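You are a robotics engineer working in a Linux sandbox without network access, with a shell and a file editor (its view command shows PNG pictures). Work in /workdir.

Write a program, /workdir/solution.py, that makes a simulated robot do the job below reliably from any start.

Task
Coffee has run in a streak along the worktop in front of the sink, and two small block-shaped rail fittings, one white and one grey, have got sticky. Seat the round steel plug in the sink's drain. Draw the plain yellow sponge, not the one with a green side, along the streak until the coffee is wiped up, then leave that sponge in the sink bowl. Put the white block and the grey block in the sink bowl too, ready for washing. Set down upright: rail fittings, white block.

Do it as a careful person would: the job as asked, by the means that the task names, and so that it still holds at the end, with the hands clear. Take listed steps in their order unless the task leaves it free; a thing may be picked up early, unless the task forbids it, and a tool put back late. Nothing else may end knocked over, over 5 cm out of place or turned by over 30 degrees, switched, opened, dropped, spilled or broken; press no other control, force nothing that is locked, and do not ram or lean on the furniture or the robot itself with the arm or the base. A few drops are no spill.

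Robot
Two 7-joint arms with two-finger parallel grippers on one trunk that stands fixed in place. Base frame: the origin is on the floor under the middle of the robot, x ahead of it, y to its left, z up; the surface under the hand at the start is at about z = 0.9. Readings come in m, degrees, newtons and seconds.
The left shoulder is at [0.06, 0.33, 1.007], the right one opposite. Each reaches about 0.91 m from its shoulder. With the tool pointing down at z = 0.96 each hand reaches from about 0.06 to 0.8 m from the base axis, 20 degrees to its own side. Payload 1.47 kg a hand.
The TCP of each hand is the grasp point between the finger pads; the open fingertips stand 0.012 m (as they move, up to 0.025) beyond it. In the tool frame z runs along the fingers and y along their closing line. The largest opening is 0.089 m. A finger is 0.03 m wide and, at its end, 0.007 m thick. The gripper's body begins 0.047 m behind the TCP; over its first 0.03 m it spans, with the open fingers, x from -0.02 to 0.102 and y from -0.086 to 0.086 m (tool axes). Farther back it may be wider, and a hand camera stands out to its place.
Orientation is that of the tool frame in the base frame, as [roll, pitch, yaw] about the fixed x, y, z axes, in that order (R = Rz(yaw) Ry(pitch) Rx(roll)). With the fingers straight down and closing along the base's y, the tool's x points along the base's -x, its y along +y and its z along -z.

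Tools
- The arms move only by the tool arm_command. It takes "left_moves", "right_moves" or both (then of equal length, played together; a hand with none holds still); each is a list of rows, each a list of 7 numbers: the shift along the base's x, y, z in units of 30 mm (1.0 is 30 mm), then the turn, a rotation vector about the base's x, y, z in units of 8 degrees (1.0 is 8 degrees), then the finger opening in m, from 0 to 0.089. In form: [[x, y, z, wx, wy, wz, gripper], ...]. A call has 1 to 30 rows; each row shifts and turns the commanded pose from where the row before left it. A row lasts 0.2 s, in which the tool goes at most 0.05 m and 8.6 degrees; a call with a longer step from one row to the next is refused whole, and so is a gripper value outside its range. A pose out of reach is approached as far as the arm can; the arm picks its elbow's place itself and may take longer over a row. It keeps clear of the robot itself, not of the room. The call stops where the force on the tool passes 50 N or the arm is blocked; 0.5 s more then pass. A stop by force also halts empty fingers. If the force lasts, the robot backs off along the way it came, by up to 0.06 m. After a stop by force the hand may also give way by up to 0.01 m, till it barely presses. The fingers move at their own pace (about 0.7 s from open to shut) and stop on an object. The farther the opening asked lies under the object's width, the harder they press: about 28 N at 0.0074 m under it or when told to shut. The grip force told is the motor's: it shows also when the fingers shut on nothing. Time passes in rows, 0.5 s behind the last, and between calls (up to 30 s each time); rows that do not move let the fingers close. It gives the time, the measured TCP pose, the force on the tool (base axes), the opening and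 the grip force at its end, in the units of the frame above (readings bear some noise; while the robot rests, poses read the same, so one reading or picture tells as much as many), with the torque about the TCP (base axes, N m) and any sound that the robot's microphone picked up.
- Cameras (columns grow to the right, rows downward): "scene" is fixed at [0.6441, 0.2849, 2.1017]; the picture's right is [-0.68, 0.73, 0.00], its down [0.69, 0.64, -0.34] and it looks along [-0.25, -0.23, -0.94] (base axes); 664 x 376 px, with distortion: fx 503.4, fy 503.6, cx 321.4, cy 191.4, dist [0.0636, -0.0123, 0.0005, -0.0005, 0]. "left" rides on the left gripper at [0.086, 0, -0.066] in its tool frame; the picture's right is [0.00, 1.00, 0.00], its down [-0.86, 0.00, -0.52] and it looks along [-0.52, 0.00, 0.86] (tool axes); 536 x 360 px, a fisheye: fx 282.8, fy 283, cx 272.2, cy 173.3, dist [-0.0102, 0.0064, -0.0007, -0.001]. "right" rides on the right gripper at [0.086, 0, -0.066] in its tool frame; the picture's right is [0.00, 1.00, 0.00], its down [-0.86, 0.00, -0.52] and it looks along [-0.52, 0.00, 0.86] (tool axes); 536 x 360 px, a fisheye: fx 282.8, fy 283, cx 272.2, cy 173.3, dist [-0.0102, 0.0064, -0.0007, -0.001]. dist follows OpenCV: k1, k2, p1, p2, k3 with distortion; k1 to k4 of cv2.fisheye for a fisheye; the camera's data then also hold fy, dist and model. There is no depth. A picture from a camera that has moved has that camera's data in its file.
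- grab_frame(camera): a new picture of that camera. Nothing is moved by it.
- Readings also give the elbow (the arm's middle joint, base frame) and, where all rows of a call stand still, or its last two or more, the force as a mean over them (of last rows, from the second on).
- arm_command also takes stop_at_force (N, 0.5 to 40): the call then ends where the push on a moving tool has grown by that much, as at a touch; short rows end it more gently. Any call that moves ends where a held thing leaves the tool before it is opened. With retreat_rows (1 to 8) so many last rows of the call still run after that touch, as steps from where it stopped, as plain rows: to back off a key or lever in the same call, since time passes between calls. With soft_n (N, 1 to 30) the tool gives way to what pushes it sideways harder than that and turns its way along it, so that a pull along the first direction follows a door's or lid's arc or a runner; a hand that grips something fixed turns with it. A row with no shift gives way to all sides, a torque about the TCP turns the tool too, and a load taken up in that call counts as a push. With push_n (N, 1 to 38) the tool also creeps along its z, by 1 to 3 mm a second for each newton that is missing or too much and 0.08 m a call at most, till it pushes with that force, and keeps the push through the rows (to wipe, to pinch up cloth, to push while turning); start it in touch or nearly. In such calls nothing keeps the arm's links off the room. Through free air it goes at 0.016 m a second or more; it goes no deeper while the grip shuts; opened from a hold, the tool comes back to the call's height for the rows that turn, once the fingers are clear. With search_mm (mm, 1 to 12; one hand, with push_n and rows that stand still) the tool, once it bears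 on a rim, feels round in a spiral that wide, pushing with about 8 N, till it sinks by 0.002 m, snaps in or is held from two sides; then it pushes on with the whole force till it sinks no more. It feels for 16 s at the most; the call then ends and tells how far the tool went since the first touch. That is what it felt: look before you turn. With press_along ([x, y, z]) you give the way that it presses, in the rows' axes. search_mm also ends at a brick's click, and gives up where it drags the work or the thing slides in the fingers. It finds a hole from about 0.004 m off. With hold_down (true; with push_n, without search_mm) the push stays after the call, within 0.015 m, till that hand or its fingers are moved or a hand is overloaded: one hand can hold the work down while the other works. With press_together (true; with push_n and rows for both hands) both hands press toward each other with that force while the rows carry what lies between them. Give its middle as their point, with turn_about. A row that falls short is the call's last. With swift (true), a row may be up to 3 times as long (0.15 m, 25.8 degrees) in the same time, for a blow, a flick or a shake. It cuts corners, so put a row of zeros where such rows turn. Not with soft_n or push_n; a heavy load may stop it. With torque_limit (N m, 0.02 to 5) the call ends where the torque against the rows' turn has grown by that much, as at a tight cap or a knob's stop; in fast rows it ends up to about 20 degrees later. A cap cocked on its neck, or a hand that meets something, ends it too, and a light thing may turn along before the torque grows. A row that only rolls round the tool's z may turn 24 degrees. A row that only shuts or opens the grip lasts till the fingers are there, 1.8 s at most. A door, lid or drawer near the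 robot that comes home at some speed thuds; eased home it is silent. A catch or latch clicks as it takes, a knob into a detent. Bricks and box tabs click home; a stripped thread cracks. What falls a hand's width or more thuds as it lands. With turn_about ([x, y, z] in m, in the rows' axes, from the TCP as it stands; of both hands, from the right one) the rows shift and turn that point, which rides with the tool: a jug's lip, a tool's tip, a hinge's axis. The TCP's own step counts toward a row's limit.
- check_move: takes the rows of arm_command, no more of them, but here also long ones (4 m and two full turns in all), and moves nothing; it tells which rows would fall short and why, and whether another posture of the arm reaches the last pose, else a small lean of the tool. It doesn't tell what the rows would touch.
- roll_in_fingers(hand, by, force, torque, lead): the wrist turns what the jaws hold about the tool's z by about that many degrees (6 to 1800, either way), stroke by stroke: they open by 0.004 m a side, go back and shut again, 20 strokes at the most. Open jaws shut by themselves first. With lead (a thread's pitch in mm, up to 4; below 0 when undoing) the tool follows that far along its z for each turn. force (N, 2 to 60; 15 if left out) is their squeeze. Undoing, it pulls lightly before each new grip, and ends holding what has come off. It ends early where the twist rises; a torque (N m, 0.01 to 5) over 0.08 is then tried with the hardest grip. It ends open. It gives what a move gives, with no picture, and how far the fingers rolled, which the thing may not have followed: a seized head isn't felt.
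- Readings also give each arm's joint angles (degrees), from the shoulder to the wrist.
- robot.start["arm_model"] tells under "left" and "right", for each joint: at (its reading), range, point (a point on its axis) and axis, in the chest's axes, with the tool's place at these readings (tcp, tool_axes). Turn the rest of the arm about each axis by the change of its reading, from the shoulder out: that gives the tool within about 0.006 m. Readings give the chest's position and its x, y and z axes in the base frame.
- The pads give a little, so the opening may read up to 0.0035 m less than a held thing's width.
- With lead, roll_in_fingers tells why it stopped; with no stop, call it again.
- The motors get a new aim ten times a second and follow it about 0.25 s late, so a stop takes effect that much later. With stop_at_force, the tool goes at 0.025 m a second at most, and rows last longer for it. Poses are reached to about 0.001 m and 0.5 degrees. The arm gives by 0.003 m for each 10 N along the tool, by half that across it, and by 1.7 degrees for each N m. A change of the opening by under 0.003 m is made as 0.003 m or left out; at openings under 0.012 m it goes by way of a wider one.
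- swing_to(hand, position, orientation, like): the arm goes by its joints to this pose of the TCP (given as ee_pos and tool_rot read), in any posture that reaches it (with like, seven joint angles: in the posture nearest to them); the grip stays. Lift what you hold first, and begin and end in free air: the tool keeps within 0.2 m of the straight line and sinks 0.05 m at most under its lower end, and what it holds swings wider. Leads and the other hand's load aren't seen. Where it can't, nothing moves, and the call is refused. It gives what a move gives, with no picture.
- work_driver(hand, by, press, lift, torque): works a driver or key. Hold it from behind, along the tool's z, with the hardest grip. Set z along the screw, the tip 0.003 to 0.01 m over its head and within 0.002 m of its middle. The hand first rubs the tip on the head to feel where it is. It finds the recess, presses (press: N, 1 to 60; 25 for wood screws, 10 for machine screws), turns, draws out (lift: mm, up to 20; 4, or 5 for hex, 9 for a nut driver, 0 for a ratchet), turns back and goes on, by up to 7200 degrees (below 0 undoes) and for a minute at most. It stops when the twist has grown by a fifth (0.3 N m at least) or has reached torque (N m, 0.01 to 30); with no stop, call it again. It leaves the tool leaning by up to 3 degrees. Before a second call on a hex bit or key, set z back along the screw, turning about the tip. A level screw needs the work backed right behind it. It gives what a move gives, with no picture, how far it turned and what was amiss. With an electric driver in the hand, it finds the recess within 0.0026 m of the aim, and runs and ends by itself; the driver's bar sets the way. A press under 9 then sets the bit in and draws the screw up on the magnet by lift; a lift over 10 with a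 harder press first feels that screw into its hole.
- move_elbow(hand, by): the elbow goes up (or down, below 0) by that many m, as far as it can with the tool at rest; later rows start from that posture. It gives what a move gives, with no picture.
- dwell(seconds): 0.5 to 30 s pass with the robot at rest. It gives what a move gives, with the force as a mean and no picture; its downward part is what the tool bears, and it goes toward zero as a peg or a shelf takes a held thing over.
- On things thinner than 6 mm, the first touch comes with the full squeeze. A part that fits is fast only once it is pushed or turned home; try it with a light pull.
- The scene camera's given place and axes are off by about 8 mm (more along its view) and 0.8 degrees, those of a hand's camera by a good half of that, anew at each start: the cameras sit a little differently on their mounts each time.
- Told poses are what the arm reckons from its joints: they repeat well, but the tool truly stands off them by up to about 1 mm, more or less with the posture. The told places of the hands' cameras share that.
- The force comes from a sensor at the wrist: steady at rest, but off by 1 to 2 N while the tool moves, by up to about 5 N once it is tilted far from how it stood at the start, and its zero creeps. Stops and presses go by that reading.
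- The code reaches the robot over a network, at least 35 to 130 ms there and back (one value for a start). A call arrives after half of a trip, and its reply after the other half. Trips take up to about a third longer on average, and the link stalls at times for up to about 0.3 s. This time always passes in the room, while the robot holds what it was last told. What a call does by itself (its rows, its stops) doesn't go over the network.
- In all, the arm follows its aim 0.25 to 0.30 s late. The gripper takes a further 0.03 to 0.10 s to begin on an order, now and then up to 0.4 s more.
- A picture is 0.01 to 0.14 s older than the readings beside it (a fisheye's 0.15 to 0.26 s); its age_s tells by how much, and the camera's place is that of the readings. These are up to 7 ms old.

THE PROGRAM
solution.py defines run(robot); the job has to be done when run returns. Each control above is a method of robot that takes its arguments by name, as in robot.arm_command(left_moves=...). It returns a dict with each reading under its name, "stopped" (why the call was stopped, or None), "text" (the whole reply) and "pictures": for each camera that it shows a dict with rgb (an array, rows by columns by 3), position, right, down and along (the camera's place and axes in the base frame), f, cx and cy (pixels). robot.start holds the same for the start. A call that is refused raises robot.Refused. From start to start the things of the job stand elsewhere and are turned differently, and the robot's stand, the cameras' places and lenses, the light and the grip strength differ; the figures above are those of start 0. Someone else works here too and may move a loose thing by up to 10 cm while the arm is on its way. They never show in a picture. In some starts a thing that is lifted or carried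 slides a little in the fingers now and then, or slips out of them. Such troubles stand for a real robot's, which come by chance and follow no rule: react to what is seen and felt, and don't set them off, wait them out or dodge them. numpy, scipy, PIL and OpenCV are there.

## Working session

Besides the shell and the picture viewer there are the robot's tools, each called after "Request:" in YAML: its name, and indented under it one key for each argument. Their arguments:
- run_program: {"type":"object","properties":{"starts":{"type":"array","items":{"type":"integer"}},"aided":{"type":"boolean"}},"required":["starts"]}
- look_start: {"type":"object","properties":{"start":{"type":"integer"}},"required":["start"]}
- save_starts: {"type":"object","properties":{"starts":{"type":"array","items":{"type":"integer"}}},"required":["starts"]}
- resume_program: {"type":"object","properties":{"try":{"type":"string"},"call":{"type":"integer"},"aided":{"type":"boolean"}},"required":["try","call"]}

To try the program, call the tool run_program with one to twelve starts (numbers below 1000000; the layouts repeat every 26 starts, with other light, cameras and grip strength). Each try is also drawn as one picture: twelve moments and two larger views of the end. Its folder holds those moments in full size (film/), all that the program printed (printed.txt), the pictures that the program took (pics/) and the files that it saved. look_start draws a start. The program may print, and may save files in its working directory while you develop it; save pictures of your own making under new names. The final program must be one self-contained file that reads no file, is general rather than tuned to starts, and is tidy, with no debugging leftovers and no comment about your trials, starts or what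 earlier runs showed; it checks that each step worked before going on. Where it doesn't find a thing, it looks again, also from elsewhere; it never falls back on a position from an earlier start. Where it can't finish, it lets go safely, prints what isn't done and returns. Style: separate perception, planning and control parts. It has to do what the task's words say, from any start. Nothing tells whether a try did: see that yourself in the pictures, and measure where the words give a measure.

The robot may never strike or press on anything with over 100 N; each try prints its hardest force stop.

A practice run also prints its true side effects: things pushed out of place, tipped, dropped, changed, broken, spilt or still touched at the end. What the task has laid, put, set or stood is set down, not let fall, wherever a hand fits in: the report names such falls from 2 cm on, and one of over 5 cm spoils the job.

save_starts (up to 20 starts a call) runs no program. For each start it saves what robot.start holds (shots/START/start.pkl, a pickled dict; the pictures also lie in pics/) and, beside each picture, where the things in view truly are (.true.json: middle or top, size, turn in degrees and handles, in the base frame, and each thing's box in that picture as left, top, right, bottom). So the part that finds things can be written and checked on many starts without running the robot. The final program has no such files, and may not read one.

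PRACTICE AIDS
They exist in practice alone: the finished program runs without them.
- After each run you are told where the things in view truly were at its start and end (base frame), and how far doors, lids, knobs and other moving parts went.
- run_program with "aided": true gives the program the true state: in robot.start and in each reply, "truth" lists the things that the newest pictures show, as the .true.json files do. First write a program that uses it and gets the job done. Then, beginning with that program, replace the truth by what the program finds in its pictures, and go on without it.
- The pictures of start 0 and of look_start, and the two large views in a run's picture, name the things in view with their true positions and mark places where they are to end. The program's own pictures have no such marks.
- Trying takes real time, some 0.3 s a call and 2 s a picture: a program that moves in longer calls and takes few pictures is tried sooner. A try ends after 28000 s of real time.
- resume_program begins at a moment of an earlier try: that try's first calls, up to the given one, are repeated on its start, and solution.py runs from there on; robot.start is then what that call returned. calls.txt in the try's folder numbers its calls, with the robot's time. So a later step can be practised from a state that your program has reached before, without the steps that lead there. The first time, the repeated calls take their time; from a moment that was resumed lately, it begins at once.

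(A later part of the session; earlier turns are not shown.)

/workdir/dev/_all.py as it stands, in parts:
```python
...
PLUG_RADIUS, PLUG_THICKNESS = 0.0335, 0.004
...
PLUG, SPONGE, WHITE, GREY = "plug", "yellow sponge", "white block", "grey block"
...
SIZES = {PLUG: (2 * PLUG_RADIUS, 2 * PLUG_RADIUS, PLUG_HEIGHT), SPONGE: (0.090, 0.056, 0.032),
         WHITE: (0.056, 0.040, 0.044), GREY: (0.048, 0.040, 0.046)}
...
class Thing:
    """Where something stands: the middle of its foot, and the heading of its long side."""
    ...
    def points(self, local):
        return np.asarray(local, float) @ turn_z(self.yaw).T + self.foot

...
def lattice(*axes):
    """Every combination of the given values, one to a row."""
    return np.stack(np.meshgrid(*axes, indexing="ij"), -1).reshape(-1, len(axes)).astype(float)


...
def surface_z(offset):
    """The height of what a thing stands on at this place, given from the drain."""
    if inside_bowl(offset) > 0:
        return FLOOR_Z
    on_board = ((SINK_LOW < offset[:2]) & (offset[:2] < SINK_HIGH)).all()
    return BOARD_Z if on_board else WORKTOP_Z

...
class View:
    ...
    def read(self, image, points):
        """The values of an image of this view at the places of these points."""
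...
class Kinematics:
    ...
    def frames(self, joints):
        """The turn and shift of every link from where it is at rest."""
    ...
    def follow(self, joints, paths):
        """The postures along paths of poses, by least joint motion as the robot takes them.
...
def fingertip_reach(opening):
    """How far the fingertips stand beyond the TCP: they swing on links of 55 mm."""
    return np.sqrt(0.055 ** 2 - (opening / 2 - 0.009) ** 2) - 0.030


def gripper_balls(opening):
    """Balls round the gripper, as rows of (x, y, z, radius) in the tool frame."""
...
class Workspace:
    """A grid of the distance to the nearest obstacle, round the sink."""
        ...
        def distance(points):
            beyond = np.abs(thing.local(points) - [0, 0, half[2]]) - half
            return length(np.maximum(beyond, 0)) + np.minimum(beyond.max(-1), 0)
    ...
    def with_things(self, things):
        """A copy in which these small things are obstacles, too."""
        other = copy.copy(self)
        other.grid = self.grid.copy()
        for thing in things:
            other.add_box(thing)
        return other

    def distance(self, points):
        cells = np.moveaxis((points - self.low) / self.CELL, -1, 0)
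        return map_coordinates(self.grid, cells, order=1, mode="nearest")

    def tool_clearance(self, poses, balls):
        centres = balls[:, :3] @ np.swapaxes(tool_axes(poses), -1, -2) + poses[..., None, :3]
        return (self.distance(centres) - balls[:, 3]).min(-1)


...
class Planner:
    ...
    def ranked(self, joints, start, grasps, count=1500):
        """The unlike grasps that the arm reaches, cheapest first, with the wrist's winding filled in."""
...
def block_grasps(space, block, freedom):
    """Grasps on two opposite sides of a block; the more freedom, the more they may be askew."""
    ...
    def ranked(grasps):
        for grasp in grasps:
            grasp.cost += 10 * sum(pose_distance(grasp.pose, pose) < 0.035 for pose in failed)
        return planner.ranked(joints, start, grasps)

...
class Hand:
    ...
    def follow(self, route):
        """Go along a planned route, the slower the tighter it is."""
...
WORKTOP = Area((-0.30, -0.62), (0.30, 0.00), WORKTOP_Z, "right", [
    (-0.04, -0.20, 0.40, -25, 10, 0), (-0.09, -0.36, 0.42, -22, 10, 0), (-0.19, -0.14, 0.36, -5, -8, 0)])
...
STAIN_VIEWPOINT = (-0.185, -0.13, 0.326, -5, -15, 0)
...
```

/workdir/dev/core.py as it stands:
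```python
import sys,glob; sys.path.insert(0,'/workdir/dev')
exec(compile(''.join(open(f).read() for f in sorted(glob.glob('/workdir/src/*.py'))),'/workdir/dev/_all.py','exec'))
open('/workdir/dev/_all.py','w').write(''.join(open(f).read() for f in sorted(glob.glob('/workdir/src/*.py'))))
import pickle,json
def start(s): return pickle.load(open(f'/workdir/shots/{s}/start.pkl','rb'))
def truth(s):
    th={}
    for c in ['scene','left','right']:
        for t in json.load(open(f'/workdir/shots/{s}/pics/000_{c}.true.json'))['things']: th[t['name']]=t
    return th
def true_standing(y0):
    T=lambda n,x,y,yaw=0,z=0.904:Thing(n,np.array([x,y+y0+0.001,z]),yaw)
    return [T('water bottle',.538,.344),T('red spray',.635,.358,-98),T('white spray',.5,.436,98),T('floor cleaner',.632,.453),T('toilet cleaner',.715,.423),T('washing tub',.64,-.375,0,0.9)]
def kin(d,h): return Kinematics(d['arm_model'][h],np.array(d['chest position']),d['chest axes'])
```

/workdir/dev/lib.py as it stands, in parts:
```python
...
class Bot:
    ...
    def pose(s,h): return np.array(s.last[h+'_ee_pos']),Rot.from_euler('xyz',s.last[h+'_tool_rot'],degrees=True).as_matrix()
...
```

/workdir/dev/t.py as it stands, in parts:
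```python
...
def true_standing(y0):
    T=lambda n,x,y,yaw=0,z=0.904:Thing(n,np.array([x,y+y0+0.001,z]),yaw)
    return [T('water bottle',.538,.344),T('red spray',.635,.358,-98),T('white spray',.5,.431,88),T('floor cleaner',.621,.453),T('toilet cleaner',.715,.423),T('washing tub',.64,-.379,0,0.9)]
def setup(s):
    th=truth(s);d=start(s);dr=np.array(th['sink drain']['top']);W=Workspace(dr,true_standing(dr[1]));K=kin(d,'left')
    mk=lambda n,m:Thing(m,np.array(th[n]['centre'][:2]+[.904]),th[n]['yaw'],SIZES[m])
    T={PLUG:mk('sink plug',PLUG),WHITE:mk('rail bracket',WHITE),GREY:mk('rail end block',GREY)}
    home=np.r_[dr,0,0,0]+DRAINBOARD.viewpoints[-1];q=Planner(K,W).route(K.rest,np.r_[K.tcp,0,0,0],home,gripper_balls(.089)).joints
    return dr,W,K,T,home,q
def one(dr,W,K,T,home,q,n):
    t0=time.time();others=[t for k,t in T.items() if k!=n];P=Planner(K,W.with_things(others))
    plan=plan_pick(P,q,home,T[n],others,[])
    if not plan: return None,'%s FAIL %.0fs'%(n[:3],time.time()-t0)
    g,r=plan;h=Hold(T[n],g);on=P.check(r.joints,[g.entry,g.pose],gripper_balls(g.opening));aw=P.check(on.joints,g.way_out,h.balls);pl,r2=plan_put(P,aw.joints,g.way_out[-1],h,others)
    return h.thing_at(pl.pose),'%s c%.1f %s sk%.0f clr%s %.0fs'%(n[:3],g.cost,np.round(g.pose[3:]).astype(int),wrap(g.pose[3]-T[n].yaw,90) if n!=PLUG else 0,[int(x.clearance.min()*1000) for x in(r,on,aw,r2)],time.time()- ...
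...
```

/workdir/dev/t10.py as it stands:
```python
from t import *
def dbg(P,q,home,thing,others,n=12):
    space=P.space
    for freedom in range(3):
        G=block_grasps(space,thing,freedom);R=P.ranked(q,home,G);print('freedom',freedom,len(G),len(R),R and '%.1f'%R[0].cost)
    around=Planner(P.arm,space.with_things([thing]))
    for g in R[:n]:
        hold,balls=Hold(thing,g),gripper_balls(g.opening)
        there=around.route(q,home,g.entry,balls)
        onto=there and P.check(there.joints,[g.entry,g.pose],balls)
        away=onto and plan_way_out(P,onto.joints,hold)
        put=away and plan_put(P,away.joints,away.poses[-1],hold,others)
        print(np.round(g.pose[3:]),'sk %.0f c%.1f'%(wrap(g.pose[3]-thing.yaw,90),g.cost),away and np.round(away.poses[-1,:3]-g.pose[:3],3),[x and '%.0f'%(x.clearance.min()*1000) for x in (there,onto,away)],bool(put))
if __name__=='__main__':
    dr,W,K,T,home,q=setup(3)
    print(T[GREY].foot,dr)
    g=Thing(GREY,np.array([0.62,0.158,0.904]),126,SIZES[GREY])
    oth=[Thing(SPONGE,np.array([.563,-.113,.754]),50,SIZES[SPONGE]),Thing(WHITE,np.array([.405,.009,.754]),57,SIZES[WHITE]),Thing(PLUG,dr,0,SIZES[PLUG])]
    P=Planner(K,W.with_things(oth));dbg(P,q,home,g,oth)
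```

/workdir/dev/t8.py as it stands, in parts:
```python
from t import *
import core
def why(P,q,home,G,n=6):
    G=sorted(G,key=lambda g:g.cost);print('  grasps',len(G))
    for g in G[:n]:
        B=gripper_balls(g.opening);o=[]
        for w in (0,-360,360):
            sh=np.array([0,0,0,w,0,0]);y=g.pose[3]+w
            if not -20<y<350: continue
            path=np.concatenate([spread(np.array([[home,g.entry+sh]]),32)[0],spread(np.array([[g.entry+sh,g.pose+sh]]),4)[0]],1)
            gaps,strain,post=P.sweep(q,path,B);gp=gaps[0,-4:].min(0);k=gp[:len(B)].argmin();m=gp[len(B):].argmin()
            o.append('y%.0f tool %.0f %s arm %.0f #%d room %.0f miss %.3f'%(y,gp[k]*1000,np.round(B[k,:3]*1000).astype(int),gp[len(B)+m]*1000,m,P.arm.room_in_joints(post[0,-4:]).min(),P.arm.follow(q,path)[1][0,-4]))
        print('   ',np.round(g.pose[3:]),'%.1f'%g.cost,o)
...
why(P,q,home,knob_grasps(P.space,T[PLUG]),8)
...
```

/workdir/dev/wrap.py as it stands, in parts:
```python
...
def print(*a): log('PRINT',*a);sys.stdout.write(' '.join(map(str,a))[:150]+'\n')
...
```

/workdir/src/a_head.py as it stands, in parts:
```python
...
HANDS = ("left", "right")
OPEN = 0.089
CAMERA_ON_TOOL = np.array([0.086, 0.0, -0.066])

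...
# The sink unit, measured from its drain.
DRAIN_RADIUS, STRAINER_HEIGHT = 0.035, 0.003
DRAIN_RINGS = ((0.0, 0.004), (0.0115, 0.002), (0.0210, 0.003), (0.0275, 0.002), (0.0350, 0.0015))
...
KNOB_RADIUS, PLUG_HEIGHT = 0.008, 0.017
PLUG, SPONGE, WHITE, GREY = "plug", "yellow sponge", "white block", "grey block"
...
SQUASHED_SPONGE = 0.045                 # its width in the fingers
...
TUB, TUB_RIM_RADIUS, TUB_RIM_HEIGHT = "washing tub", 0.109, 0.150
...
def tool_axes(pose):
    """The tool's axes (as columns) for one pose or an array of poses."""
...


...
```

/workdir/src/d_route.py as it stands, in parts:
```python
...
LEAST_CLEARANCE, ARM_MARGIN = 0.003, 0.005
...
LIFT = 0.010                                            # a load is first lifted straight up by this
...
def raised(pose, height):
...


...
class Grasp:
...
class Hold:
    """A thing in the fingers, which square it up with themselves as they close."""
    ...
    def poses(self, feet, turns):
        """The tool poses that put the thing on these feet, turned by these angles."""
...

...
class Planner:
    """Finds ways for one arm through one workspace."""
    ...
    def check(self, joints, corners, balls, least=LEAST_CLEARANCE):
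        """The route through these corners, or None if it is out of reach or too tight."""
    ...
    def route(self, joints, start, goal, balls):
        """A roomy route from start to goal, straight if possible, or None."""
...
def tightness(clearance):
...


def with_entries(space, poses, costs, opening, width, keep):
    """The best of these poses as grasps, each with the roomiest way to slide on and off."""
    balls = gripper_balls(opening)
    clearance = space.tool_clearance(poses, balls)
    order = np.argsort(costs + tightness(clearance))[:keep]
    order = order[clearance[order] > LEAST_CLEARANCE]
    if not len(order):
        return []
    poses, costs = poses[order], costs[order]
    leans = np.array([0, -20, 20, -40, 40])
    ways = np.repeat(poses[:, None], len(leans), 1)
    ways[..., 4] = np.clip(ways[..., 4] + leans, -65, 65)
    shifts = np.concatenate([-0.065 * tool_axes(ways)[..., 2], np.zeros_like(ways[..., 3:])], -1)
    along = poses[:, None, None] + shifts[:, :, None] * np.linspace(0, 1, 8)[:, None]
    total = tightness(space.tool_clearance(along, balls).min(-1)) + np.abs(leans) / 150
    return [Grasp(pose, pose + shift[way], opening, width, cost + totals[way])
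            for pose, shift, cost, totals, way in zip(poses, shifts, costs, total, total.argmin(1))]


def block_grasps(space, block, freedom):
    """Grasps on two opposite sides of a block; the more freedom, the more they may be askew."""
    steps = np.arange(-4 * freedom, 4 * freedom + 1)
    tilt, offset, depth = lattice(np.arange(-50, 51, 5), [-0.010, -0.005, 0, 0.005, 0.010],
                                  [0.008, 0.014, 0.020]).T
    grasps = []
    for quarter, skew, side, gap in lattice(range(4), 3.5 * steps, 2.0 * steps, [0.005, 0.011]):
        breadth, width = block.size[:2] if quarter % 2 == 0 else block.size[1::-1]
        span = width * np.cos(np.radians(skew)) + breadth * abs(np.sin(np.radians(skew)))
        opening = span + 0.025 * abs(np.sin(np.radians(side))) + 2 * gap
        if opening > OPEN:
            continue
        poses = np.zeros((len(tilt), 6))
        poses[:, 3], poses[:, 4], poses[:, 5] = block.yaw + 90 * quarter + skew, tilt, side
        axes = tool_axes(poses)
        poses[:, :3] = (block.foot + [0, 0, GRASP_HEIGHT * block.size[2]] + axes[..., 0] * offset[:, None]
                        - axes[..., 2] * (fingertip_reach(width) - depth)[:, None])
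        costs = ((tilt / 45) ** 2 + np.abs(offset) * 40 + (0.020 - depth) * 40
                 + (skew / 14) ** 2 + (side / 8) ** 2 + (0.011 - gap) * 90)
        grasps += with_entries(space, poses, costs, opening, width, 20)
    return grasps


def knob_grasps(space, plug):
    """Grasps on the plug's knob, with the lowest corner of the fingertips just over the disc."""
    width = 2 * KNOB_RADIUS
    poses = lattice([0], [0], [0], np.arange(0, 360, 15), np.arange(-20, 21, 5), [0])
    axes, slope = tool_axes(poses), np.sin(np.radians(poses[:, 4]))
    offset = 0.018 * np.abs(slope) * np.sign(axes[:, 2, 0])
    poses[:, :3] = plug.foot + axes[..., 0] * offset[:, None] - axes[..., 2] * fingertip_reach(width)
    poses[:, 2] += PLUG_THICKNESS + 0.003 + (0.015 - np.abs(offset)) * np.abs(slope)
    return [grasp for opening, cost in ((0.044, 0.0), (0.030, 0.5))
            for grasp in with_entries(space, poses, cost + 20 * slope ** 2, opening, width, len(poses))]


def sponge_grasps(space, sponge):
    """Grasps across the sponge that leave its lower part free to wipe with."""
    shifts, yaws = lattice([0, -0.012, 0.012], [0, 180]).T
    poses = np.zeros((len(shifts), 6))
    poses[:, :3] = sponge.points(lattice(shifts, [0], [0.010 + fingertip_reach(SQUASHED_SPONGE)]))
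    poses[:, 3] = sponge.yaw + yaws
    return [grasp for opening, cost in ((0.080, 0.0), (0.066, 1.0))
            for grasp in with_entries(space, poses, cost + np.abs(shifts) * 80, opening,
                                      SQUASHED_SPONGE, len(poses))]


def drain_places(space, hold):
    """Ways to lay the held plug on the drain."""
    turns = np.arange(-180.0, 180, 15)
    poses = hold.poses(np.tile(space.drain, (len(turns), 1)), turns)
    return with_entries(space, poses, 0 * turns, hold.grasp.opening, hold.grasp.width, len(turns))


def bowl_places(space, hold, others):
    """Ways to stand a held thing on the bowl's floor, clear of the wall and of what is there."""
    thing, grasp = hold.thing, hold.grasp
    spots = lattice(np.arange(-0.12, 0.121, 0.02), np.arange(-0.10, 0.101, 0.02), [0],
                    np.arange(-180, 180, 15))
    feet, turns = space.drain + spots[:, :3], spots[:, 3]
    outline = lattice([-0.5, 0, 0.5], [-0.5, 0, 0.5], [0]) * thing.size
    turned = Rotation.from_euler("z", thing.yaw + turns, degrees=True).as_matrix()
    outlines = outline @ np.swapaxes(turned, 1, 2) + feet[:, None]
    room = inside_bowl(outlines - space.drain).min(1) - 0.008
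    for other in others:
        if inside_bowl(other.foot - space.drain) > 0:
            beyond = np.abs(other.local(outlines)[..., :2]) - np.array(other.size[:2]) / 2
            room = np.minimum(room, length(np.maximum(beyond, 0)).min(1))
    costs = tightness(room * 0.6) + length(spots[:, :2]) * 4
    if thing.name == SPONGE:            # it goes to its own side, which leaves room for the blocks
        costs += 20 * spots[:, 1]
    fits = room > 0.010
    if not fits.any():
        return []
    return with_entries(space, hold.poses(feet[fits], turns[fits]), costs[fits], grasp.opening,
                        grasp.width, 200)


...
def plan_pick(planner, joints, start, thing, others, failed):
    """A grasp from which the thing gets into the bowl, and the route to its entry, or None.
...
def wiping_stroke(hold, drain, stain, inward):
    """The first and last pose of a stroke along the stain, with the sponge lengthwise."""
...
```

```bash
cd /workdir; python3 - <<'E'
p='src/d_route.py';s=open(p).read()
s=s.replace('''    poses[:, 2] += PLUG_THICKNESS + 0.003 + (0.015 - np.abs(offset)) * np.abs(slope)
    return [grasp for opening, cost in ((0.044, 0.0), (0.030, 0.5))
''','''    poses[:, 2] += PLUG_THICKNESS + (0.015 - np.abs(offset)) * np.abs(slope)
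    gap, spare = 0.001, 0.010           # they are rated higher up, where the board does not count
    poses[:, 2] += gap + spare
    return [replace(grasp, pose=raised(grasp.pose, -spare)) for opening, cost in ((0.044, 0.0), (0.030, 0.5))
''')
open(p,'w').write(s)
E
cd dev; cat > mc3.py <<'E'
from t import *
rng=np.random.default_rng(int(sys.argv[1]))
for i in range(30):
    s=rng.choice([0,1,9]);th=truth(s);d=start(s);dr=np.array(th['sink drain']['top']);W=Workspace(dr,true_standing(dr[1]));K=kin(d,'right')
    home=np.r_[dr,0,0,0]+(STAIN_VIEWPOINT if i%2 else WORKTOP.viewpoints[-1]);q=Planner(K,W).route(K.rest,np.r_[K.tcp,0,0,0],home,gripper_balls(.089)).joints
    while True:
        a=rng.uniform(0,6.283);t=Thing(SPONGE,np.r_[dr[:2]+[-.045,-.289]+rng.uniform(.05,.1)*np.array([np.cos(a),np.sin(a)]),.9],171+rng.uniform(-40,40),SIZES[SPONGE])
        P=t.points(lattice([-.5,0,.5],[-.5,0,.5],[1])*t.size)
        if W.distance(P).min()>.006: break
    t.foot[2]=surface_z(t.foot-dr);oth=[Thing(PLUG,dr,0,SIZES[PLUG])];P=Planner(K,W.with_things(oth))
    pl=plan_pick(P,q,home,t,oth,[]);o='%s %.0f '%(np.round((t.foot-dr)[:2]*1000),t.yaw)
    if not pl: print(o,'FAIL');continue
    g,r=pl;h=Hold(t,g);a,b=wiping_stroke(h,dr,np.array([[0,dr[1]-.196,0],[0,dr[1]-.034,0]]),.002)
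    on=P.check(r.joints,[g.entry,g.pose],gripper_balls(g.opening));aw=P.check(on.joints,g.way_out,h.balls);r2=P.route(aw.joints,g.way_out[-1],raised(a,.08),h.balls)
    r3=r2 and P.check(r2.joints,[raised(a,.08),raised(a,.02),raised(b,.02)],h.balls)
    print(o,'c%.1f'%g.cost,np.round(g.pose[3:]),[x and int(x.clearance.min()*1000) for x in (r,on,aw,r2,r3)],flush=True)
E
export OMP_NUM_THREADS=1; (python3 mc3.py 1 > mc1.txt & python3 mc.py 5 26 noise 2>&1 >/dev/null & python3 - > mc2.txt <<'E'
from t import *
for s in range(26):
    dr,W,K,T,home,q=setup(s);print(s,one(dr,W,K,T,home,q,PLUG)[1],end=' | ')
E
wait); cat mc1.txt mc2.txt
```

```text
[ -72. -223.] 197  c0.7 [-163.    0.    0.] [29, 17, 10, 29, 16]
[-110. -247.] 133  c0.9 [-47.   0.   0.] [29, 13, 6, 29, 16]
[-110. -305.] 194  c1.2 [-166.    0.    0.] [29, 13, 6, 29, 16]
[ -69. -220.] 142  c0.5 [-38.   0.   0.] [29, 17, 10, 29, 16]
[ -27. -229.] 191  c0.7 [-169.    0.    0.] [29, 17, 10, 29, 16]
[ -59. -216.] 209  c0.7 [-151.    0.    0.] [29, 17, 10, 29, 16]
[ -57. -365.] 153  c0.9 [-27.   0.   0.] [29, 13, 6, 29, 16]
[   7. -206.] 172  c0.4 [-8.  0.  0.] [29, 17, 10, 29, 16]
[-108. -351.] 180  c0.9 [0. 0. 0.] [29, 13, 6, 29, 16]
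[   0. -315.] 173  c7.7 [-7.  0.  0.] [24, 3, 2, 29, 16]
[  31. -258.] 199  FAIL
[ -98. -324.] 198  c1.2 [-162.    0.    0.] [29, 13, 6, 29, 16]
[-132. -295.] 143  c0.9 [-37.   0.   0.] [29, 13, 6, 29, 16]
[ -13. -205.] 146  c0.5 [-34.   0.   0.] [29, 17, 10, 29, 16]
[-108. -278.] 132  c0.9 [-48.   0.   0.] [29, 13, 6, 29, 16]
[ -97. -357.] 198  c1.2 [-162.    0.    0.] [29, 13, 6, 29, 16]
[ -27. -209.] 195  c0.7 [-165.    0.    0.] [29, 17, 10, 29, 16]
[ -43. -201.] 148  c0.5 [-32.   0.   0.] [29, 17, 10, 29, 16]
[  39. -254.] 144  c5.4 [-36.   0.   0.] [26, 5, 4, 29, 16]
[ -92. -242.] 186  c0.9 [6. 0. 0.] [29, 13, 6, 29, 16]
[ -85. -258.] 152  c0.9 [-28.   0.   0.] [29, 13, 6, 29, 16]
[ -94. -263.] 182  c0.9 [2. 0. 0.] [29, 13, 6, 29, 16]
[ -58. -371.] 165  c0.9 [-15.   0.   0.] [29, 13, 6, 29, 16]
[ -87. -224.] 147  c0.5 [-33.   0.   0.] [29, 17, 10, 29, 16]
[ -42. -226.] 137  c0.5 [-43.   0.   0.] [29, 17, 10, 29, 16]
[ -49. -201.] 187  c0.4 [7. 0. 0.] [29, 17, 10, 29, 16]
[ -96. -239.] 184  c0.9 [4. 0. 0.] [29, 13, 6, 29, 16]
[-121. -267.] 198  c0.9 [18.  0.  0.] [29, 13, 6, 29, 16]
[ -93. -235.] 160  c0.4 [-20.   0.   0.] [29, 17, 10, 29, 16]
[   1. -251.] 154  c0.9 [-26.   0.   0.] [23, 13, 6, 23, 16]
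0 plu c0.5 [0 0 0] sk0 clr[29, 6, 10, 29] 3s | 1 plu c0.5 [0 0 0] sk0 clr[29, 6, 10, 29] 3s | 2 plu c0.5 [0 0 0] sk0 clr[29, 6, 10, 29] 4s | 3 plu c0.5 [0 0 0] sk0 clr[29, 6, 10, 29] 3s | 4 plu c0.5 [0 0 0] sk0 clr[29, 6, 10, 29] 4s | 5 plu c0.5 [0 0 0] sk0 clr[29, 6, 10, 29] 3s | 6 plu c0.5 [0 0 0] sk0 clr[29, 6, 10, 29] 3s | 7 plu c0.5 [0 0 0] sk0 clr[29, 6, 10, 29] 4s | 8 plu c0.5 [0 0 0] sk0 clr[29, 6, 10, 29] 4s | 9 plu c0.5 [0 0 0] sk0 clr[29, 6, 10, 29] 4s | 10 plu c0.5 [0 0 0] sk0 clr[29, 6, 10, 29] 4s | 11 plu c0.5 [0 0 0] sk0 clr[29, 6, 10, 29] 3s | 12 plu c0.5 [0 0 0] sk0 clr[29, 6, 10, 29] 3s | 13 plu c0.5 [0 0 0] sk0 clr[29, 6, 10, 29] 3s | 14 plu c0.5 [0 0 0] sk0 clr[29, 6, 10, 29] 4s | 15 plu c0.5 [0 0 0] sk0 clr[29, 6, 10, 29] 3s | 16 plu c0.5 [0 0 0] sk0 clr[29, 6, 10, 29] 2s | 17 plu c0.5 [0 0 0] sk0 clr[29, 6, 10, 29] 2s | 18 plu c0.5 [0 0 0] sk0 clr[29, 6, 10, 29] 2s | 19 plu c0.5 [0 0 0] sk0 clr[29, 6, 10, 29] 2s | 20 plu c0.5 [0 0 0] sk0 clr[29, 6, 10, 29] 2s | 21 plu c2.5 [15 15  0] sk0 clr[22, 5, 10, 28] 2s | 22 plu c0.5 [0 0 0] sk0 clr[29, 6, 10, 29] 2s | 23 plu c0.5 [0 0 0] sk0 clr[29, 6, 10, 29] 2s | 24 plu c0.5 [0 0 0] sk0 clr[29, 6, 10, 29] 2s | 25 plu c0.5 [0 0 0] sk0 clr[29, 6, 10, 29] 2s | 
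```

```bash
cd /workdir; python3 - <<'E'
p='src/d_route.py';s=open(p).read()
a=s.index("def with_entries");b=s.index("def block_grasps")
s=s[:a]+'''def with_entries(space, poses, costs, opening, width, keep, spare=0.0):
    """The best of these poses as grasps, each with the roomiest way to slide on and off.

    They are rated higher up by the spare height, so that what lies just under them does not count."""
    balls, poses = gripper_balls(opening), raised(poses, spare)
    clearance = space.tool_clearance(poses, balls)
    order = np.argsort(costs + tightness(clearance))[:keep]
    order = order[clearance[order] > LEAST_CLEARANCE]
    if not len(order):
        return []
    poses, costs = poses[order], costs[order]
    leans = np.array([0, -20, 20, -40, 40])
    ways = np.repeat(poses[:, None], len(leans), 1)
    ways[..., 4] = np.clip(ways[..., 4] + leans, -65, 65)
    shifts = np.concatenate([-0.065 * tool_axes(ways)[..., 2], np.zeros_like(ways[..., 3:])], -1)
    along = poses[:, None, None] + shifts[:, :, None] * np.linspace(0, 1, 8)[:, None]
    total = tightness(space.tool_clearance(along, balls).min(-1)) + np.abs(leans) / 150
    return [Grasp(raised(pose, -spare), pose + shift[way], opening, width, cost + totals[way])
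            for pose, shift, cost, totals, way in zip(poses, shifts, costs, total, total.argmin(1))]


'''+s[b:]
a=s.index("def knob_grasps");b=s.index("def bowl_places")
s=s[:a]+'''def knob_grasps(space, plug):
    """Grasps on the plug's knob, with the lowest corner of the fingertips just over the disc."""
    width = 2 * KNOB_RADIUS
    poses = lattice([0], [0], [0], np.arange(0, 360, 15), np.arange(-20, 21, 5), [0])
    axes, slope = tool_axes(poses), np.sin(np.radians(poses[:, 4]))
    offset = 0.018 * np.abs(slope) * np.sign(axes[:, 2, 0])
    poses[:, :3] = plug.foot + axes[..., 0] * offset[:, None] - axes[..., 2] * fingertip_reach(width)
    poses[:, 2] += PLUG_THICKNESS + 0.001 + (FINGER_HALF_WIDTH - np.abs(offset)) * np.abs(slope)
    return [grasp for opening, cost in ((0.044, 0.0), (0.030, 0.5))
            for grasp in with_entries(space, poses, cost + 20 * slope ** 2, opening, width, len(poses), LIFT)]


def sponge_grasps(space, sponge):
    """Grasps across the sponge that leave its lower part free to wipe with."""
    shifts, yaws, tilts = lattice(np.arange(-2, 3) * 0.012, [0, 180], np.arange(-30, 31, 10)).T
    poses = np.zeros((len(shifts), 6))
    poses[:, 3], poses[:, 4] = sponge.yaw + yaws, tilts
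    poses[:, :3] = (sponge.points(lattice(shifts, [0], [0.010]))
                    - tool_axes(poses)[..., 2] * fingertip_reach(SQUASHED_SPONGE))
    poses[:, 2] += FINGER_HALF_WIDTH * np.abs(np.sin(np.radians(tilts)))
    costs = np.abs(shifts) * 80 + np.abs(tilts) / 10
    return [grasp for opening, cost in ((0.080, 0.0), (0.066, 1.0))
            for grasp in with_entries(space, poses, cost + costs, opening, SQUASHED_SPONGE, len(poses))]


def drain_places(space, hold):
    """Ways to lay the held plug on the drain."""
    turns = np.arange(-180.0, 180, 15)
    poses = hold.poses(np.tile(space.drain, (len(turns), 1)), turns)
    return with_entries(space, poses, 0 * turns, hold.grasp.opening, hold.grasp.width, len(turns), LIFT)


'''+s[b:]
open(p,'w').write(s)
p='src/a_head.py';s=open(p).read()
s=s.replace("OPEN = 0.089\n","OPEN, FINGER_HALF_WIDTH = 0.089, 0.015\n")
open(p,'w').write(s)
E
cd dev; export OMP_NUM_THREADS=1; (python3 mc3.py 1 > mc1.txt & python3 mc3.py 2 > mc2.txt ; wait); cat mc1.txt mc2.txt | grep -v " 0\.\] \[29, 1[37]"; python3 t.py 21
```

```text
[   0. -315.] 173  c2.3 [-7. 10.  0.] [21, 11, 6, 29, 16]
[  31. -258.] 199  c4.0 [-161.  -10.    0.] [22, 13, 6, 29, 16]
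[  39. -254.] 144  c1.9 [-36.  10.   0.] [23, 13, 6, 29, 16]
[   1. -251.] 154  c0.9 [-26.   0.   0.] [23, 13, 6, 23, 16]
[  -2. -255.] 147  c0.9 [-33.   0.   0.] [23, 13, 6, 23, 16]
[  -3. -258.] 187  c1.5 [-173.    0.    0.] [19, 12, 6, 29, 16]
[ -45. -368.] 180  c1.6 [-360.    0.    0.] [23, 13, 6, 23, 16]
[  11. -267.] 176  c1.3 [-4.  0.  0.] [11, 11, 6, 29, 16]
[ -38. -342.] 146  c0.9 [-34.   0.   0.] [22, 13, 6, 22, 16]
[ -92. -372.] 200  c1.2 [-160.    0.    0.] [27, 13, 6, 27, 16]
[ -31. -340.] 209  c1.5 [-331.    0.    0.] [22, 13, 6, 22, 16]
21 plu c2.5 [15 15  0] sk0 clr[22, 5, 10, 28] 2s | whi c0.8 [64 10  0] sk0 clr[28, 16, 10, 28] 2s | gre c13.1 [206 -40   0] sk4 clr[12, 3, 5, 25] 11s
```

```bash
cd /workdir; cat src/*.py dev/wrap.py > solution.py
```

```text
(no output)
```

Request:
run_program:
  starts: [151,155]
  aided: true

```text
start 151: the program ran to its end; ended at 357 s after 222 calls; force stops 0; side effects: none; picture: runs/016_start151/film.png
truly, at the start (base frame, m): sink plug middle [0.56, 0.13, 0.912], turned 152.0 degrees; sink drain top [0.485, -0.101, 0.754], turned -90.0 degrees; yellow sponge middle [0.44, -0.39, 0.916]; sink bowl top [0.485, -0.101, 0.754], turned -90.0 degrees; rail bracket middle [0.445, 0.225, 0.926], turned -116.0 degrees; rail end block middle [0.66, 0.165, 0.927], turned 113.0 degrees; lid middle [0.538, 0.244, 1.153], turned -76.0 degrees; ironing water bottle middle [0.538, 0.244, 1.031], turned -76.0 degrees; limescale spray trigger middle [0.495, 0.372, 1.129], turned to -0.0 degrees (shut 0.0, open 24.0); degreaser spray trigger middle [0.631, 0.227, 1.099], turned to -0.0 degrees (shut 0.0, open 24.0); limescale spray middle [0.5, 0.336, 1.036], turned -82.0 degrees; white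 edging strip middle [0.288, 0.217, 0.906], turned -75.0 degrees; nail brush middle [0.26, -0.39, 0.917], turned -75.0 degrees; white edging strip middle [0.335, 0.258, 0.906], turned -66.0 degrees; sink tap lever middle [0.668, 0.051, 0.992], turned to -0.0 degrees (shut 0.0, open 60.0); degreaser spray middle [0.635, 0.258, 1.018], turned 82.0 degrees
truly, at the end (base frame, m): sink plug middle [0.485, -0.101, 0.762], turned 151.0 degrees; sink drain top [0.485, -0.101, 0.754], turned -90.0 degrees; yellow sponge middle [0.403, -0.16, 0.77]; sink bowl top [0.485, -0.101, 0.754], turned -90.0 degrees; rail bracket middle [0.584, -0.102, 0.776], turned -177.0 degrees; rail end block middle [0.401, -0.045, 0.777], turned 55.0 degrees; nail brush middle [0.26, -0.39, 0.917], turned -75.0 degrees; lid middle [0.538, 0.244, 1.153], turned -76.0 degrees; sponge middle [0.3, -0.6, 0.916]; limescale spray middle [0.5, 0.336, 1.036], turned -82.0 degrees; white edging strip middle [0.365, 0.321, 0.906], turned -67.0 degrees; white edging strip middle [0.335, 0.258, 0.906], turned -66.0 degrees; ironing water bottle middle [0.538, 0.244, 1.031], turned -76.0 degrees; crank washer crank middle [0.64, -0.501, 1.057], turned to 0.0 degrees (shut 0.0, open 360.0); white edging strip middle [0.288, 0.217, 0.906], turned -75.0 degrees; scouring cream bottle middle [0.585, 0.417, 0.981], turned -90.0 degrees
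truly, parts that move: limescale spray trigger turns from 0 (shut) to 24 (open) degrees: -0 at the start, -0 to -0 on the way, -0 at the end; degreaser spray trigger turns from 0 (shut) to 24 (open) degrees: -0 at the start, -0 to -0 on the way, -0 at the end; sink tap lever turns from 0 (shut) to 60 (open) degrees: -0 at the start, -0 to -0 on the way, -0 at the end; crank washer crank turns from 0 (shut) to 360 (open) degrees: 0 at the start, 0 to 0 on the way, 0 at the end; white sink drawer slides from 0 (shut) to 330 (open) mm: 0 at the start, 0 to 0 on the way, 0 at the end; ultrasonic bath time button slides from 0 (shut) to 3 (open) mm: -0 at the start, -0 to -0 on the way, -0 at the end

start 155: the program ran to its end; ended at 429 s after 268 calls; force stops 0; side effects: none; picture: runs/016_start155/film.png
truly, at the start (base frame, m): sink plug middle [0.345, 0.228, 0.912], turned -90.0 degrees; sink drain top [0.485, -0.001, 0.754], turned -90.0 degrees; yellow sponge middle [0.44, -0.29, 0.916]; sink bowl top [0.485, -0.001, 0.754], turned -90.0 degrees; rail bracket middle [0.439, 0.234, 0.926], turned 163.0 degrees; rail end block middle [0.737, 0.336, 0.927], turned 57.0 degrees; lid middle [0.538, 0.344, 1.153], turned -76.0 degrees; white edging strip middle [0.288, 0.318, 0.906], turned -75.0 degrees; ironing water bottle middle [0.538, 0.344, 1.031], turned -76.0 degrees; white edging strip middle [0.335, 0.359, 0.906], turned -66.0 degrees; nail brush middle [0.26, -0.29, 0.917], turned -75.0 degrees; limescale spray trigger middle [0.495, 0.472, 1.129], turned to -0.0 degrees (shut 0.0, open 24.0); limescale spray middle [0.5, 0.436, 1.036], turned -82.0 degrees; degreaser spray trigger middle [0.631, 0.327, 1.099], turned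 to -0.0 degrees (shut 0.0, open 24.0); white edging strip middle [0.366, 0.421, 0.906], turned -66.0 degrees; sink tap lever middle [0.668, 0.151, 0.992], turned to -0.0 degrees (shut 0.0, open 60.0)
truly, at the end (base frame, m): sink plug middle [0.485, -0.001, 0.762], turned -90.0 degrees; sink drain top [0.485, -0.001, 0.754], turned -90.0 degrees; yellow sponge middle [0.403, -0.06, 0.77]; sink bowl top [0.485, -0.001, 0.754], turned -90.0 degrees; rail bracket middle [0.404, 0.057, 0.776], turned -121.0 degrees; rail end block middle [0.591, -0.021, 0.777], turned 9.0 degrees; lid middle [0.538, 0.344, 1.153], turned -76.0 degrees; sponge middle [0.3, -0.5, 0.916]; nail brush middle [0.26, -0.29, 0.917], turned -75.0 degrees; limescale spray middle [0.5, 0.436, 1.036], turned -82.0 degrees; white edging strip middle [0.335, 0.359, 0.906], turned -66.0 degrees; white edging strip middle [0.366, 0.421, 0.906], turned -66.0 degrees; ironing water bottle middle [0.538, 0.344, 1.031], turned -76.0 degrees; white edging strip middle [0.288, 0.318, 0.906], turned -75.0 degrees; tap aerator middle [0.31, -0.65, 0.908], turned -90.0 degrees; ultrasonic bath time button middle [0.402, -0.7, 0.946], slid to -0.0 (shut 0.0, open 0.003)
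truly, parts that move: limescale spray trigger turns from 0 (shut) to 24 (open) degrees: -0 at the start, -0 to -0 on the way, -0 at the end; degreaser spray trigger turns from 0 (shut) to 24 (open) degrees: -0 at the start, -0 to -0 on the way, -0 at the end; sink tap lever turns from 0 (shut) to 60 (open) degrees: -0 at the start, -0 to -0 on the way, -0 at the end; crank washer crank turns from 0 (shut) to 360 (open) degrees: 0 at the start, 0 to 0 on the way, 0 at the end; ultrasonic bath time button slides from 0 (shut) to 3 (open) mm: -0 at the start, -0 to -0 on the way, -0 at the end; ultrasonic bath lid turns from 0 (shut) to 105 (open) degrees: -0 at the start, -0 to -0 on the way, -0 at the end; white sink drawer slides from 0 (shut) to 330 (open) mm: 0 at the start, 0 to 0 on the way, 0 at the end
Setback in standing the grey block in the bowl: there is no room for the hand round the grey block
Setback in standing the grey block in the bowl: there is no room for the hand round the grey block
Setback in standing the grey block in the bowl: there is no room for the hand round the grey block
Setback in standing the grey block in the bowl: there is no room for the hand round the grey block
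```

```bash
cd /workdir; sed -n '4p' runs/016_start155/log.txt; grep "grey\|took" runs/016_start155/log.txt | cut -c1-150 | tail -22;  sed -n '4p' runs/016_start151/log.txt; tail -7 runs/016_start151/log.txt | cut -c1-150; grep -h "tub \[" runs/012*/log.txt | cut -c3-200
```

```text
60 tub [156, -378] s0.57 wat [55, 345] 0 s0.70 red [153, 361] 263 s0.67 whi [18, 432] 86 s0.64 flo [138, 458] 0 s0.65 toi [233, 425] 0 s0.75
60 found 12 ['plug', 'white', 'grey '] plug [0.345, 0.227, 0.904] y0 s0.75 err[0, -1] | white [0.44, 0.235, 0.904] y162 s0.74 err[1, 1] | grey  [0.738
83   took op 0.0177 short 0.0003 call 58
125   took op 0.0423 short 0.0019 call 86
225 found 5 ['grey ', 'white'] grey  [0.739, 0.335, 0.904] y54 s0.70 err[2, -1] | white [0.44, 0.234, 0.904] y164 s0.68 err[1, 0]
240   took op 0.0396 short 0.0003 call 151
280 found 5 ['grey '] grey  [0.739, 0.335, 0.904] y55 s0.71 err[2, -1]
280 pick grey block None
280 PRINT Setback in standing the grey block in the bowl: there is no room for the hand round the grey block
301 found 5 ['grey '] grey  [0.739, 0.335, 0.904] y55 s0.70 err[2, -1]
301 pick grey block None
301 PRINT Setback in standing the grey block in the bowl: there is no room for the hand round the grey block
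324 found 5 ['grey '] grey  [0.739, 0.335, 0.904] y55 s0.72 err[2, -1]
324 pick grey block None
324 PRINT Setback in standing the grey block in the bowl: there is no room for the hand round the grey block
345 found 5 ['grey '] grey  [0.739, 0.335, 0.904] y54 s0.70 err[2, -1]
345 pick grey block None
345 PRINT Setback in standing the grey block in the bowl: there is no room for the hand round the grey block
368 found 5 ['grey '] grey  [0.738, 0.334, 0.904] y53 s0.70 err[1, -2]
368 pick grey block ([0.73, 0.325, 0.949, 39.192, 10.0, 8.0], 'c11.1 op0.064 clr0.008')
386   entry True grey  [0.736, 0.335, 0.904] y57 s0.85 err[-1, -1]
393   took op 0.0405 short 0.0019 call 250
424 found 4 ['grey ', 'plug', 'white', 'yello'] grey  [0.593, -0.021, 0.754] y10 s0.85 err[2, 0] | plug [0.485, -0.0, 0.754] y0 s0.81 err[0, 1] | whit
58 tub [158, -380] s0.57 wat [57, 346] 0 s0.71 red [153, 361] 268 s0.68 whi [16, 437] 92 s0.77 flo [139, 459] 0 s0.64 toi [233, 424] 0 s0.76
302 found 5 ['grey '] grey  [0.661, 0.164, 0.904] y113 s0.84 err[1, -1]
302 pick grey block ([0.662, 0.165, 0.951, 84.519, -5.0, 6.0], 'c12.4 op0.082 clr0.006')
321   entry True grey  [0.659, 0.166, 0.904] y110 s0.79 err[-1, 1]
328   took op 0.0412 short 0.0006 call 205
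338   release at [0.404, -0.04, 0.809, 54.5, -4.8, 0.0] op 0.04 call 207 F 27.6 dz 0.0076
352 found 4 ['grey ', 'plug', 'white', 'yello'] grey  [0.402, -0.044, 0.754] y55 s0.87 err[1, 1] | plug [0.487, -0.099, 0.754] y0 s0.80 err[2, 2] | wh
357 end
 tub [158, -380] s0.57 wat [56, 350] 0 s0.66 red [153, 361] 264 s0.69 whi [18, 433] 88 s0.62 flo [137, 458] 0 s0.65 toi [234, 425] 0 s0.76
 tub [156, -380] s0.60 wat [58, 346] 0 s0.73 red [156, 361] 263 s0.64 whi [16, 433] 86 s0.78 flo [139, 458] 0 s0.66 toi [233, 424] 0 s0.74
 tub [158, -380] s0.56 wat [53, 346] 0 s0.76 red [154, 361] 261 s0.65 whi [15, 435] 90 s0.78 flo [140, 462] 0 s0.66 toi [232, 425] 0 s0.75
 tub [158, -380] s0.61 wat [56, 347] 0 s0.72 red [153, 362] 266 s0.68 whi [17, 433] 84 s0.66 flo [138, 459] 0 s0.64 toi [233, 425] 0 s0.76
 tub [158, -380] s0.56 wat [57, 350] 0 s0.54 red [153, 362] 267 s0.67 whi [18, 436] 84 s0.58 flo [138, 460] 0 s0.60 toi [235, 427] 0 s0.75
 tub [158, -380] s0.60 wat [55, 346] 0 s0.70 red [154, 363] 265 s0.68 whi [17, 437] 94 s0.64 flo [138, 459] 0 s0.62 toi [234, 426] 0 s0.76
 tub [160, -380] s0.48 wat [57, 349] 0 s0.64 red [154, 362] 265 s0.67 whi [18, 438] 93 s0.64 flo [140, 460] 0 s0.70 toi [237, 426] 0 s0.77
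 tub [158, -380] s0.59 wat [54, 346] 0 s0.61 red [153, 362] 264 s0.67 whi [17, 433] 84 s0.54 flo [138, 461] 0 s0.65 toi [231, 424] 0 s0.77
 tub [158, -380] s0.52 wat [56, 347] 0 s0.64 red [155, 363] 265 s0.68 whi [18, 435] 85 s0.58 flo [138, 460] 0 s0.60 toi [234, 426] 0 s0.74
 tub [158, -380] s0.59 wat [54, 347] 0 s0.60 red [153, 361] 263 s0.69 whi [19, 431] 86 s0.53 flo [138, 459] 0 s0.69 toi [231, 422] 0 s0.78
 tub [156, -380] s0.57 wat [57, 346] 0 s0.72 red [154, 361] 263 s0.68 whi [16, 436] 90 s0.77 flo [139, 458] 0 s0.65 toi [234, 425] 0 s0.76
 tub [156, -380] s0.58 wat [55, 346] 0 s0.70 red [152, 361] 263 s0.66 whi [18, 433] 89 s0.64 flo [138, 459] 0 s0.64 toi [232, 425] 0 s0.75
```

```bash
cd /workdir; sed -i 's/STRAINER_HEIGHT = 0.035, 0.003/STRAINER_HEIGHT = 0.035, 0.002/' src/a_head.py; rm -f runs/*/cal.pkl; cd dev; cat > t16.py <<'E'
from t10 import *
dr,W,K,T,home,q=setup(25)
S=lambda n,x,y,yaw=0,z=.904:Thing(n,np.array([dr[0]+x/1000,dr[1]+y/1000,z]),yaw)
W=Workspace(dr,[S(TUB,156,-378,0,.9),S('water bottle',55,345),S('red spray',153,361,263),S('white spray',18,432,86),S('floor cleaner',138,458),S('toilet cleaner',233,425)])
g=Thing(GREY,np.array([0.739,0.335,0.904]),55,SIZES[GREY])
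oth=[Thing(SPONGE,np.array([.403,-.06,.754]),140,SIZES[SPONGE]),Thing(WHITE,np.array([.405,.057,.754]),59,SIZES[WHITE]),Thing(PLUG,dr,0,SIZES[PLUG])]
P=Planner(K,W.with_things(oth))
if __name__=='__main__':
  dbg(P,q,home,g,oth)
  exec(open('t8.py').read().split('dr,W,K,T')[0].split('import core')[1])
  G=block_grasps(P.space,g,2);why(P,q,home,G,8);R=P.ranked(q,home,G);why(P,q,home,R,6)
E
OMP_NUM_THREADS=1 python3 t16.py
```

```text
freedom 0 0 0 []
freedom 1 11 1 12.8
freedom 2 171 3 11.1
[34. 10.  8.] sk -21 c11.1 [-0.011 -0.025  0.069] ['12', '6', '6'] True
[38. 10.  8.] sk -18 c11.3 [-0.011 -0.025  0.069] ['9', '5', '6'] True
[27. 10. 10.] sk -28 c15.8 [-0.019 -0.019  0.069] ['10', '3', '7'] True
  grasps 171
    [41.  5.  0.] 7.4 ['y41 tool 4 [  5  69 -57] arm -11 #11 room 21 miss 0.000']
    [34. 10.  6.] 7.5 ['y34 tool 6 [ -5  71 -60] arm -1 #12 room 19 miss 0.000']
    [38. 10.  6.] 7.5 ['y38 tool 5 [-10 -40   5] arm 0 #11 room 23 miss 0.000']
    [38. 10.  6.] 7.6 ['y38 tool 6 [  5  70 -59] arm 5 #11 room 23 miss 0.000']
    [34. 10.  6.] 7.6 ['y34 tool 7 [  5  71 -60] arm 3 #12 room 19 miss 0.000']
    [38. 10.  6.] 7.6 ['y38 tool 5 [-10 -40   5] arm -5 #11 room 23 miss 0.000']
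    [41.  5.  0.] 7.7 ['y41 tool 4 [  5  69 -57] arm -6 #11 room 21 miss 0.000']
    [34. 10.  8.] 7.8 ['y34 tool 7 [-10 -41   4] arm 7 #11 room 21 miss 0.000']
  grasps 3
    [34. 10.  8.] 11.1 ['y34 tool 7 [-10 -41   4] arm 7 #11 room 21 miss 0.000']
    [38. 10.  8.] 11.3 ['y38 tool 5 [-10 -40   4] arm 7 #11 room 25 miss 0.000']
    [27. 10. 10.] 15.8 ['y27 tool 3 [ -5  73 -61] arm 8 #11 room 15 miss 0.000']
```

```bash
cd /workdir/dev; cat > t17.py <<'E'
from t16 import *
def swivel(q,amount):
    for i in range(20):
        turns,shifts=K.frames(q[None]);tcp=turns[:,6]@K.tcp+shifts[:,6];piv=(turns@K.points[...,None])[...,0]+shifts;ax=(turns@K.axes[...,None])[...,0]
        J=np.concatenate([np.cross(ax,tcp[:,None]-piv),ax],-1)[0].T;n=np.linalg.svd(J)[2][-1];n*=np.sign(n[2])
        q=K.follow(q+n*amount/20,home[None,None])[0][0,0]
    return q
if __name__=='__main__':
  G=block_grasps(P.space,g,2)
  for a in (-.9,-.6,-.3,0,.3,.6,.9):
    qq=swivel(q,a);R=P.ranked(qq,home,[replace(x) for x in G]);tu,sh=K.frames(qq)
    print(a,np.round(np.degrees(qq)),np.round(tu[3]@K.points[3]+sh[3],2),len(R),['%.1f'%r.cost for r in R[:3]],R and np.round(R[0].pose[3:]))
E
OMP_NUM_THREADS=1 python3 t17.py; grep -c . ../runs/016_start155/calls.txt; grep -n " 27[89]\.\| 28[0-9]\." ../runs/016_start155/calls.txt
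```

```text
-0.9 [ 100.  -58.  -31.  112.  -30.  118. -108.] [0.13 0.55 1.2 ] 0 [] []
-0.6 [  88.  -52.  -29.  113.  -25.  113. -116.] [0.08 0.53 1.22] 0 [] []
-0.3 [  76.  -47.  -26.  114.  -20.  109. -124.] [0.04 0.51 1.24] 1 ['16.3'] [38. 10. 10.]
0 [  63.  -44.  -21.  115.  -15.  106. -132.] [0.   0.49 1.25] 3 ['11.1', '11.3', '15.8'] [34. 10.  8.]
0.3 [  50.  -41.  -15.  115.  -10.  104. -139.] [-0.03  0.46  1.26] 6 ['9.5', '9.6', '12.4'] [34. 10.  8.]
0.6 [  37.  -39.   -8.  116.   -5.  103. -146.] [-0.05  0.42  1.27] 9 ['9.0', '9.0', '10.5'] [34. 10.  8.]
0.9 [  23.  -38.   -1.  116.   -1.  103. -153.] [-0.07  0.39  1.27] 11 ['9.4', '9.5', '10.2'] [38. 10.  8.]
268
180:180 278.6 s arm_command
181:181 279.7 s dwell
182:182 279.8 s grab_frame
183:183 288.4 s arm_command
184:184 289.4 s dwell
185:185 289.5 s grab_frame
```

```bash
cd /workdir/dev; cat > t18.py <<'E'
from t import *
def swivel(K,home,q,amount):
    for i in range(20):
        turns,shifts=K.frames(q[None]);tcp=turns[:,6]@K.tcp+shifts[:,6];piv=(turns@K.points[...,None])[...,0]+shifts;ax=(turns@K.axes[...,None])[...,0]
        J=np.concatenate([np.cross(ax,tcp[:,None]-piv),ax],-1)[0].T;n=np.linalg.svd(J)[2][-1];n*=np.sign(n[2])
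        q=K.follow(q+n*amount/20,home[None,None])[0][0,0]
    return q
if __name__=='__main__':
 for s in map(int,sys.argv[1:]):
    dr,W,K,T,home,q=setup(s);P=Planner(K,W);G=block_grasps(W,T[GREY],2);o='%d '%s
    for a in (-.8,-.4,0,.4,.8,1.2):
        qq=swivel(K,home,q,a);R=P.ranked(qq,home,[replace(x) for x in G]);o+='| %s'%(R and '%2d %4.1f y%3.0f '%(len(R),R[0].cost,R[0].pose[3]))
    print(o,flush=True)
E
export OMP_NUM_THREADS=1; python3 t18.py 21 25 3 5 6 7 2 > mc1.txt & python3 t18.py 11 12 15 20 22 23 > mc2.txt; wait; cat mc1.txt mc2.txt
```

```text
21 | 24  7.9 y 26 | 11 11.0 y141 | 12 10.4 y141 | 12 10.1 y141 | 17  9.8 y -5 | 28  8.4 y206 
25 | []| []|  2 10.3 y 36 |  6  8.5 y 36 |  6  9.0 y 36 |  6  9.5 y 36 
3 | 64  4.5 y134 | 55  4.4 y134 | 47  4.4 y134 | 41  4.5 y134 | 40  4.8 y134 | 43  5.6 y321 
5 | 23  8.6 y151 | 35  8.3 y151 | 35  8.4 y151 | 34  9.1 y148 | 33  9.2 y165 | 33  9.2 y165 
6 | 41  6.4 y130 | 26  6.9 y136 | 15  7.2 y133 |  9  8.6 y133 |  1 13.8 y130 |  3  7.4 y136 
7 | 34  7.8 y136 | 55  6.1 y 57 | 37  7.2 y 60 | 30  7.9 y 60 | 26  8.5 y 60 | 18  8.1 y330 
2 | 21  6.1 y 87 | 36  4.3 y 87 | 29  4.7 y 87 | 28  5.1 y 87 | 25  5.3 y 87 | 27  5.8 y 87 
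11 | 71  4.3 y348 | 75  4.2 y348 | 62  4.5 y254 | 61  4.4 y254 | 51  4.3 y254 | 71  3.9 y348 
12 | 27  4.3 y 86 | 23  4.7 y 86 | 19  4.9 y 86 | 19  4.9 y 86 | 20  4.9 y 86 | 21  4.9 y 86 
15 | 37  2.8 y151 | 40  3.5 y151 | 38  4.1 y248 | 36  4.0 y248 | 31  3.6 y248 | 35  3.2 y248 
20 | 58  4.3 y 47 | 51  4.4 y 47 | 53  4.5 y 33 | 55  4.4 y 33 | 57  4.0 y 36 | 62  3.9 y 33 
22 | 51  4.9 y152 | 72  4.8 y148 | 81  4.8 y148 | 60  4.8 y148 | 61  4.8 y148 | 67  4.8 y148 
23 | 10  4.2 y 90 | 26  2.6 y 90 | 24  3.3 y 90 | 16  3.6 y 90 | 12  3.8 y 90 | 11  4.0 y 90 
```

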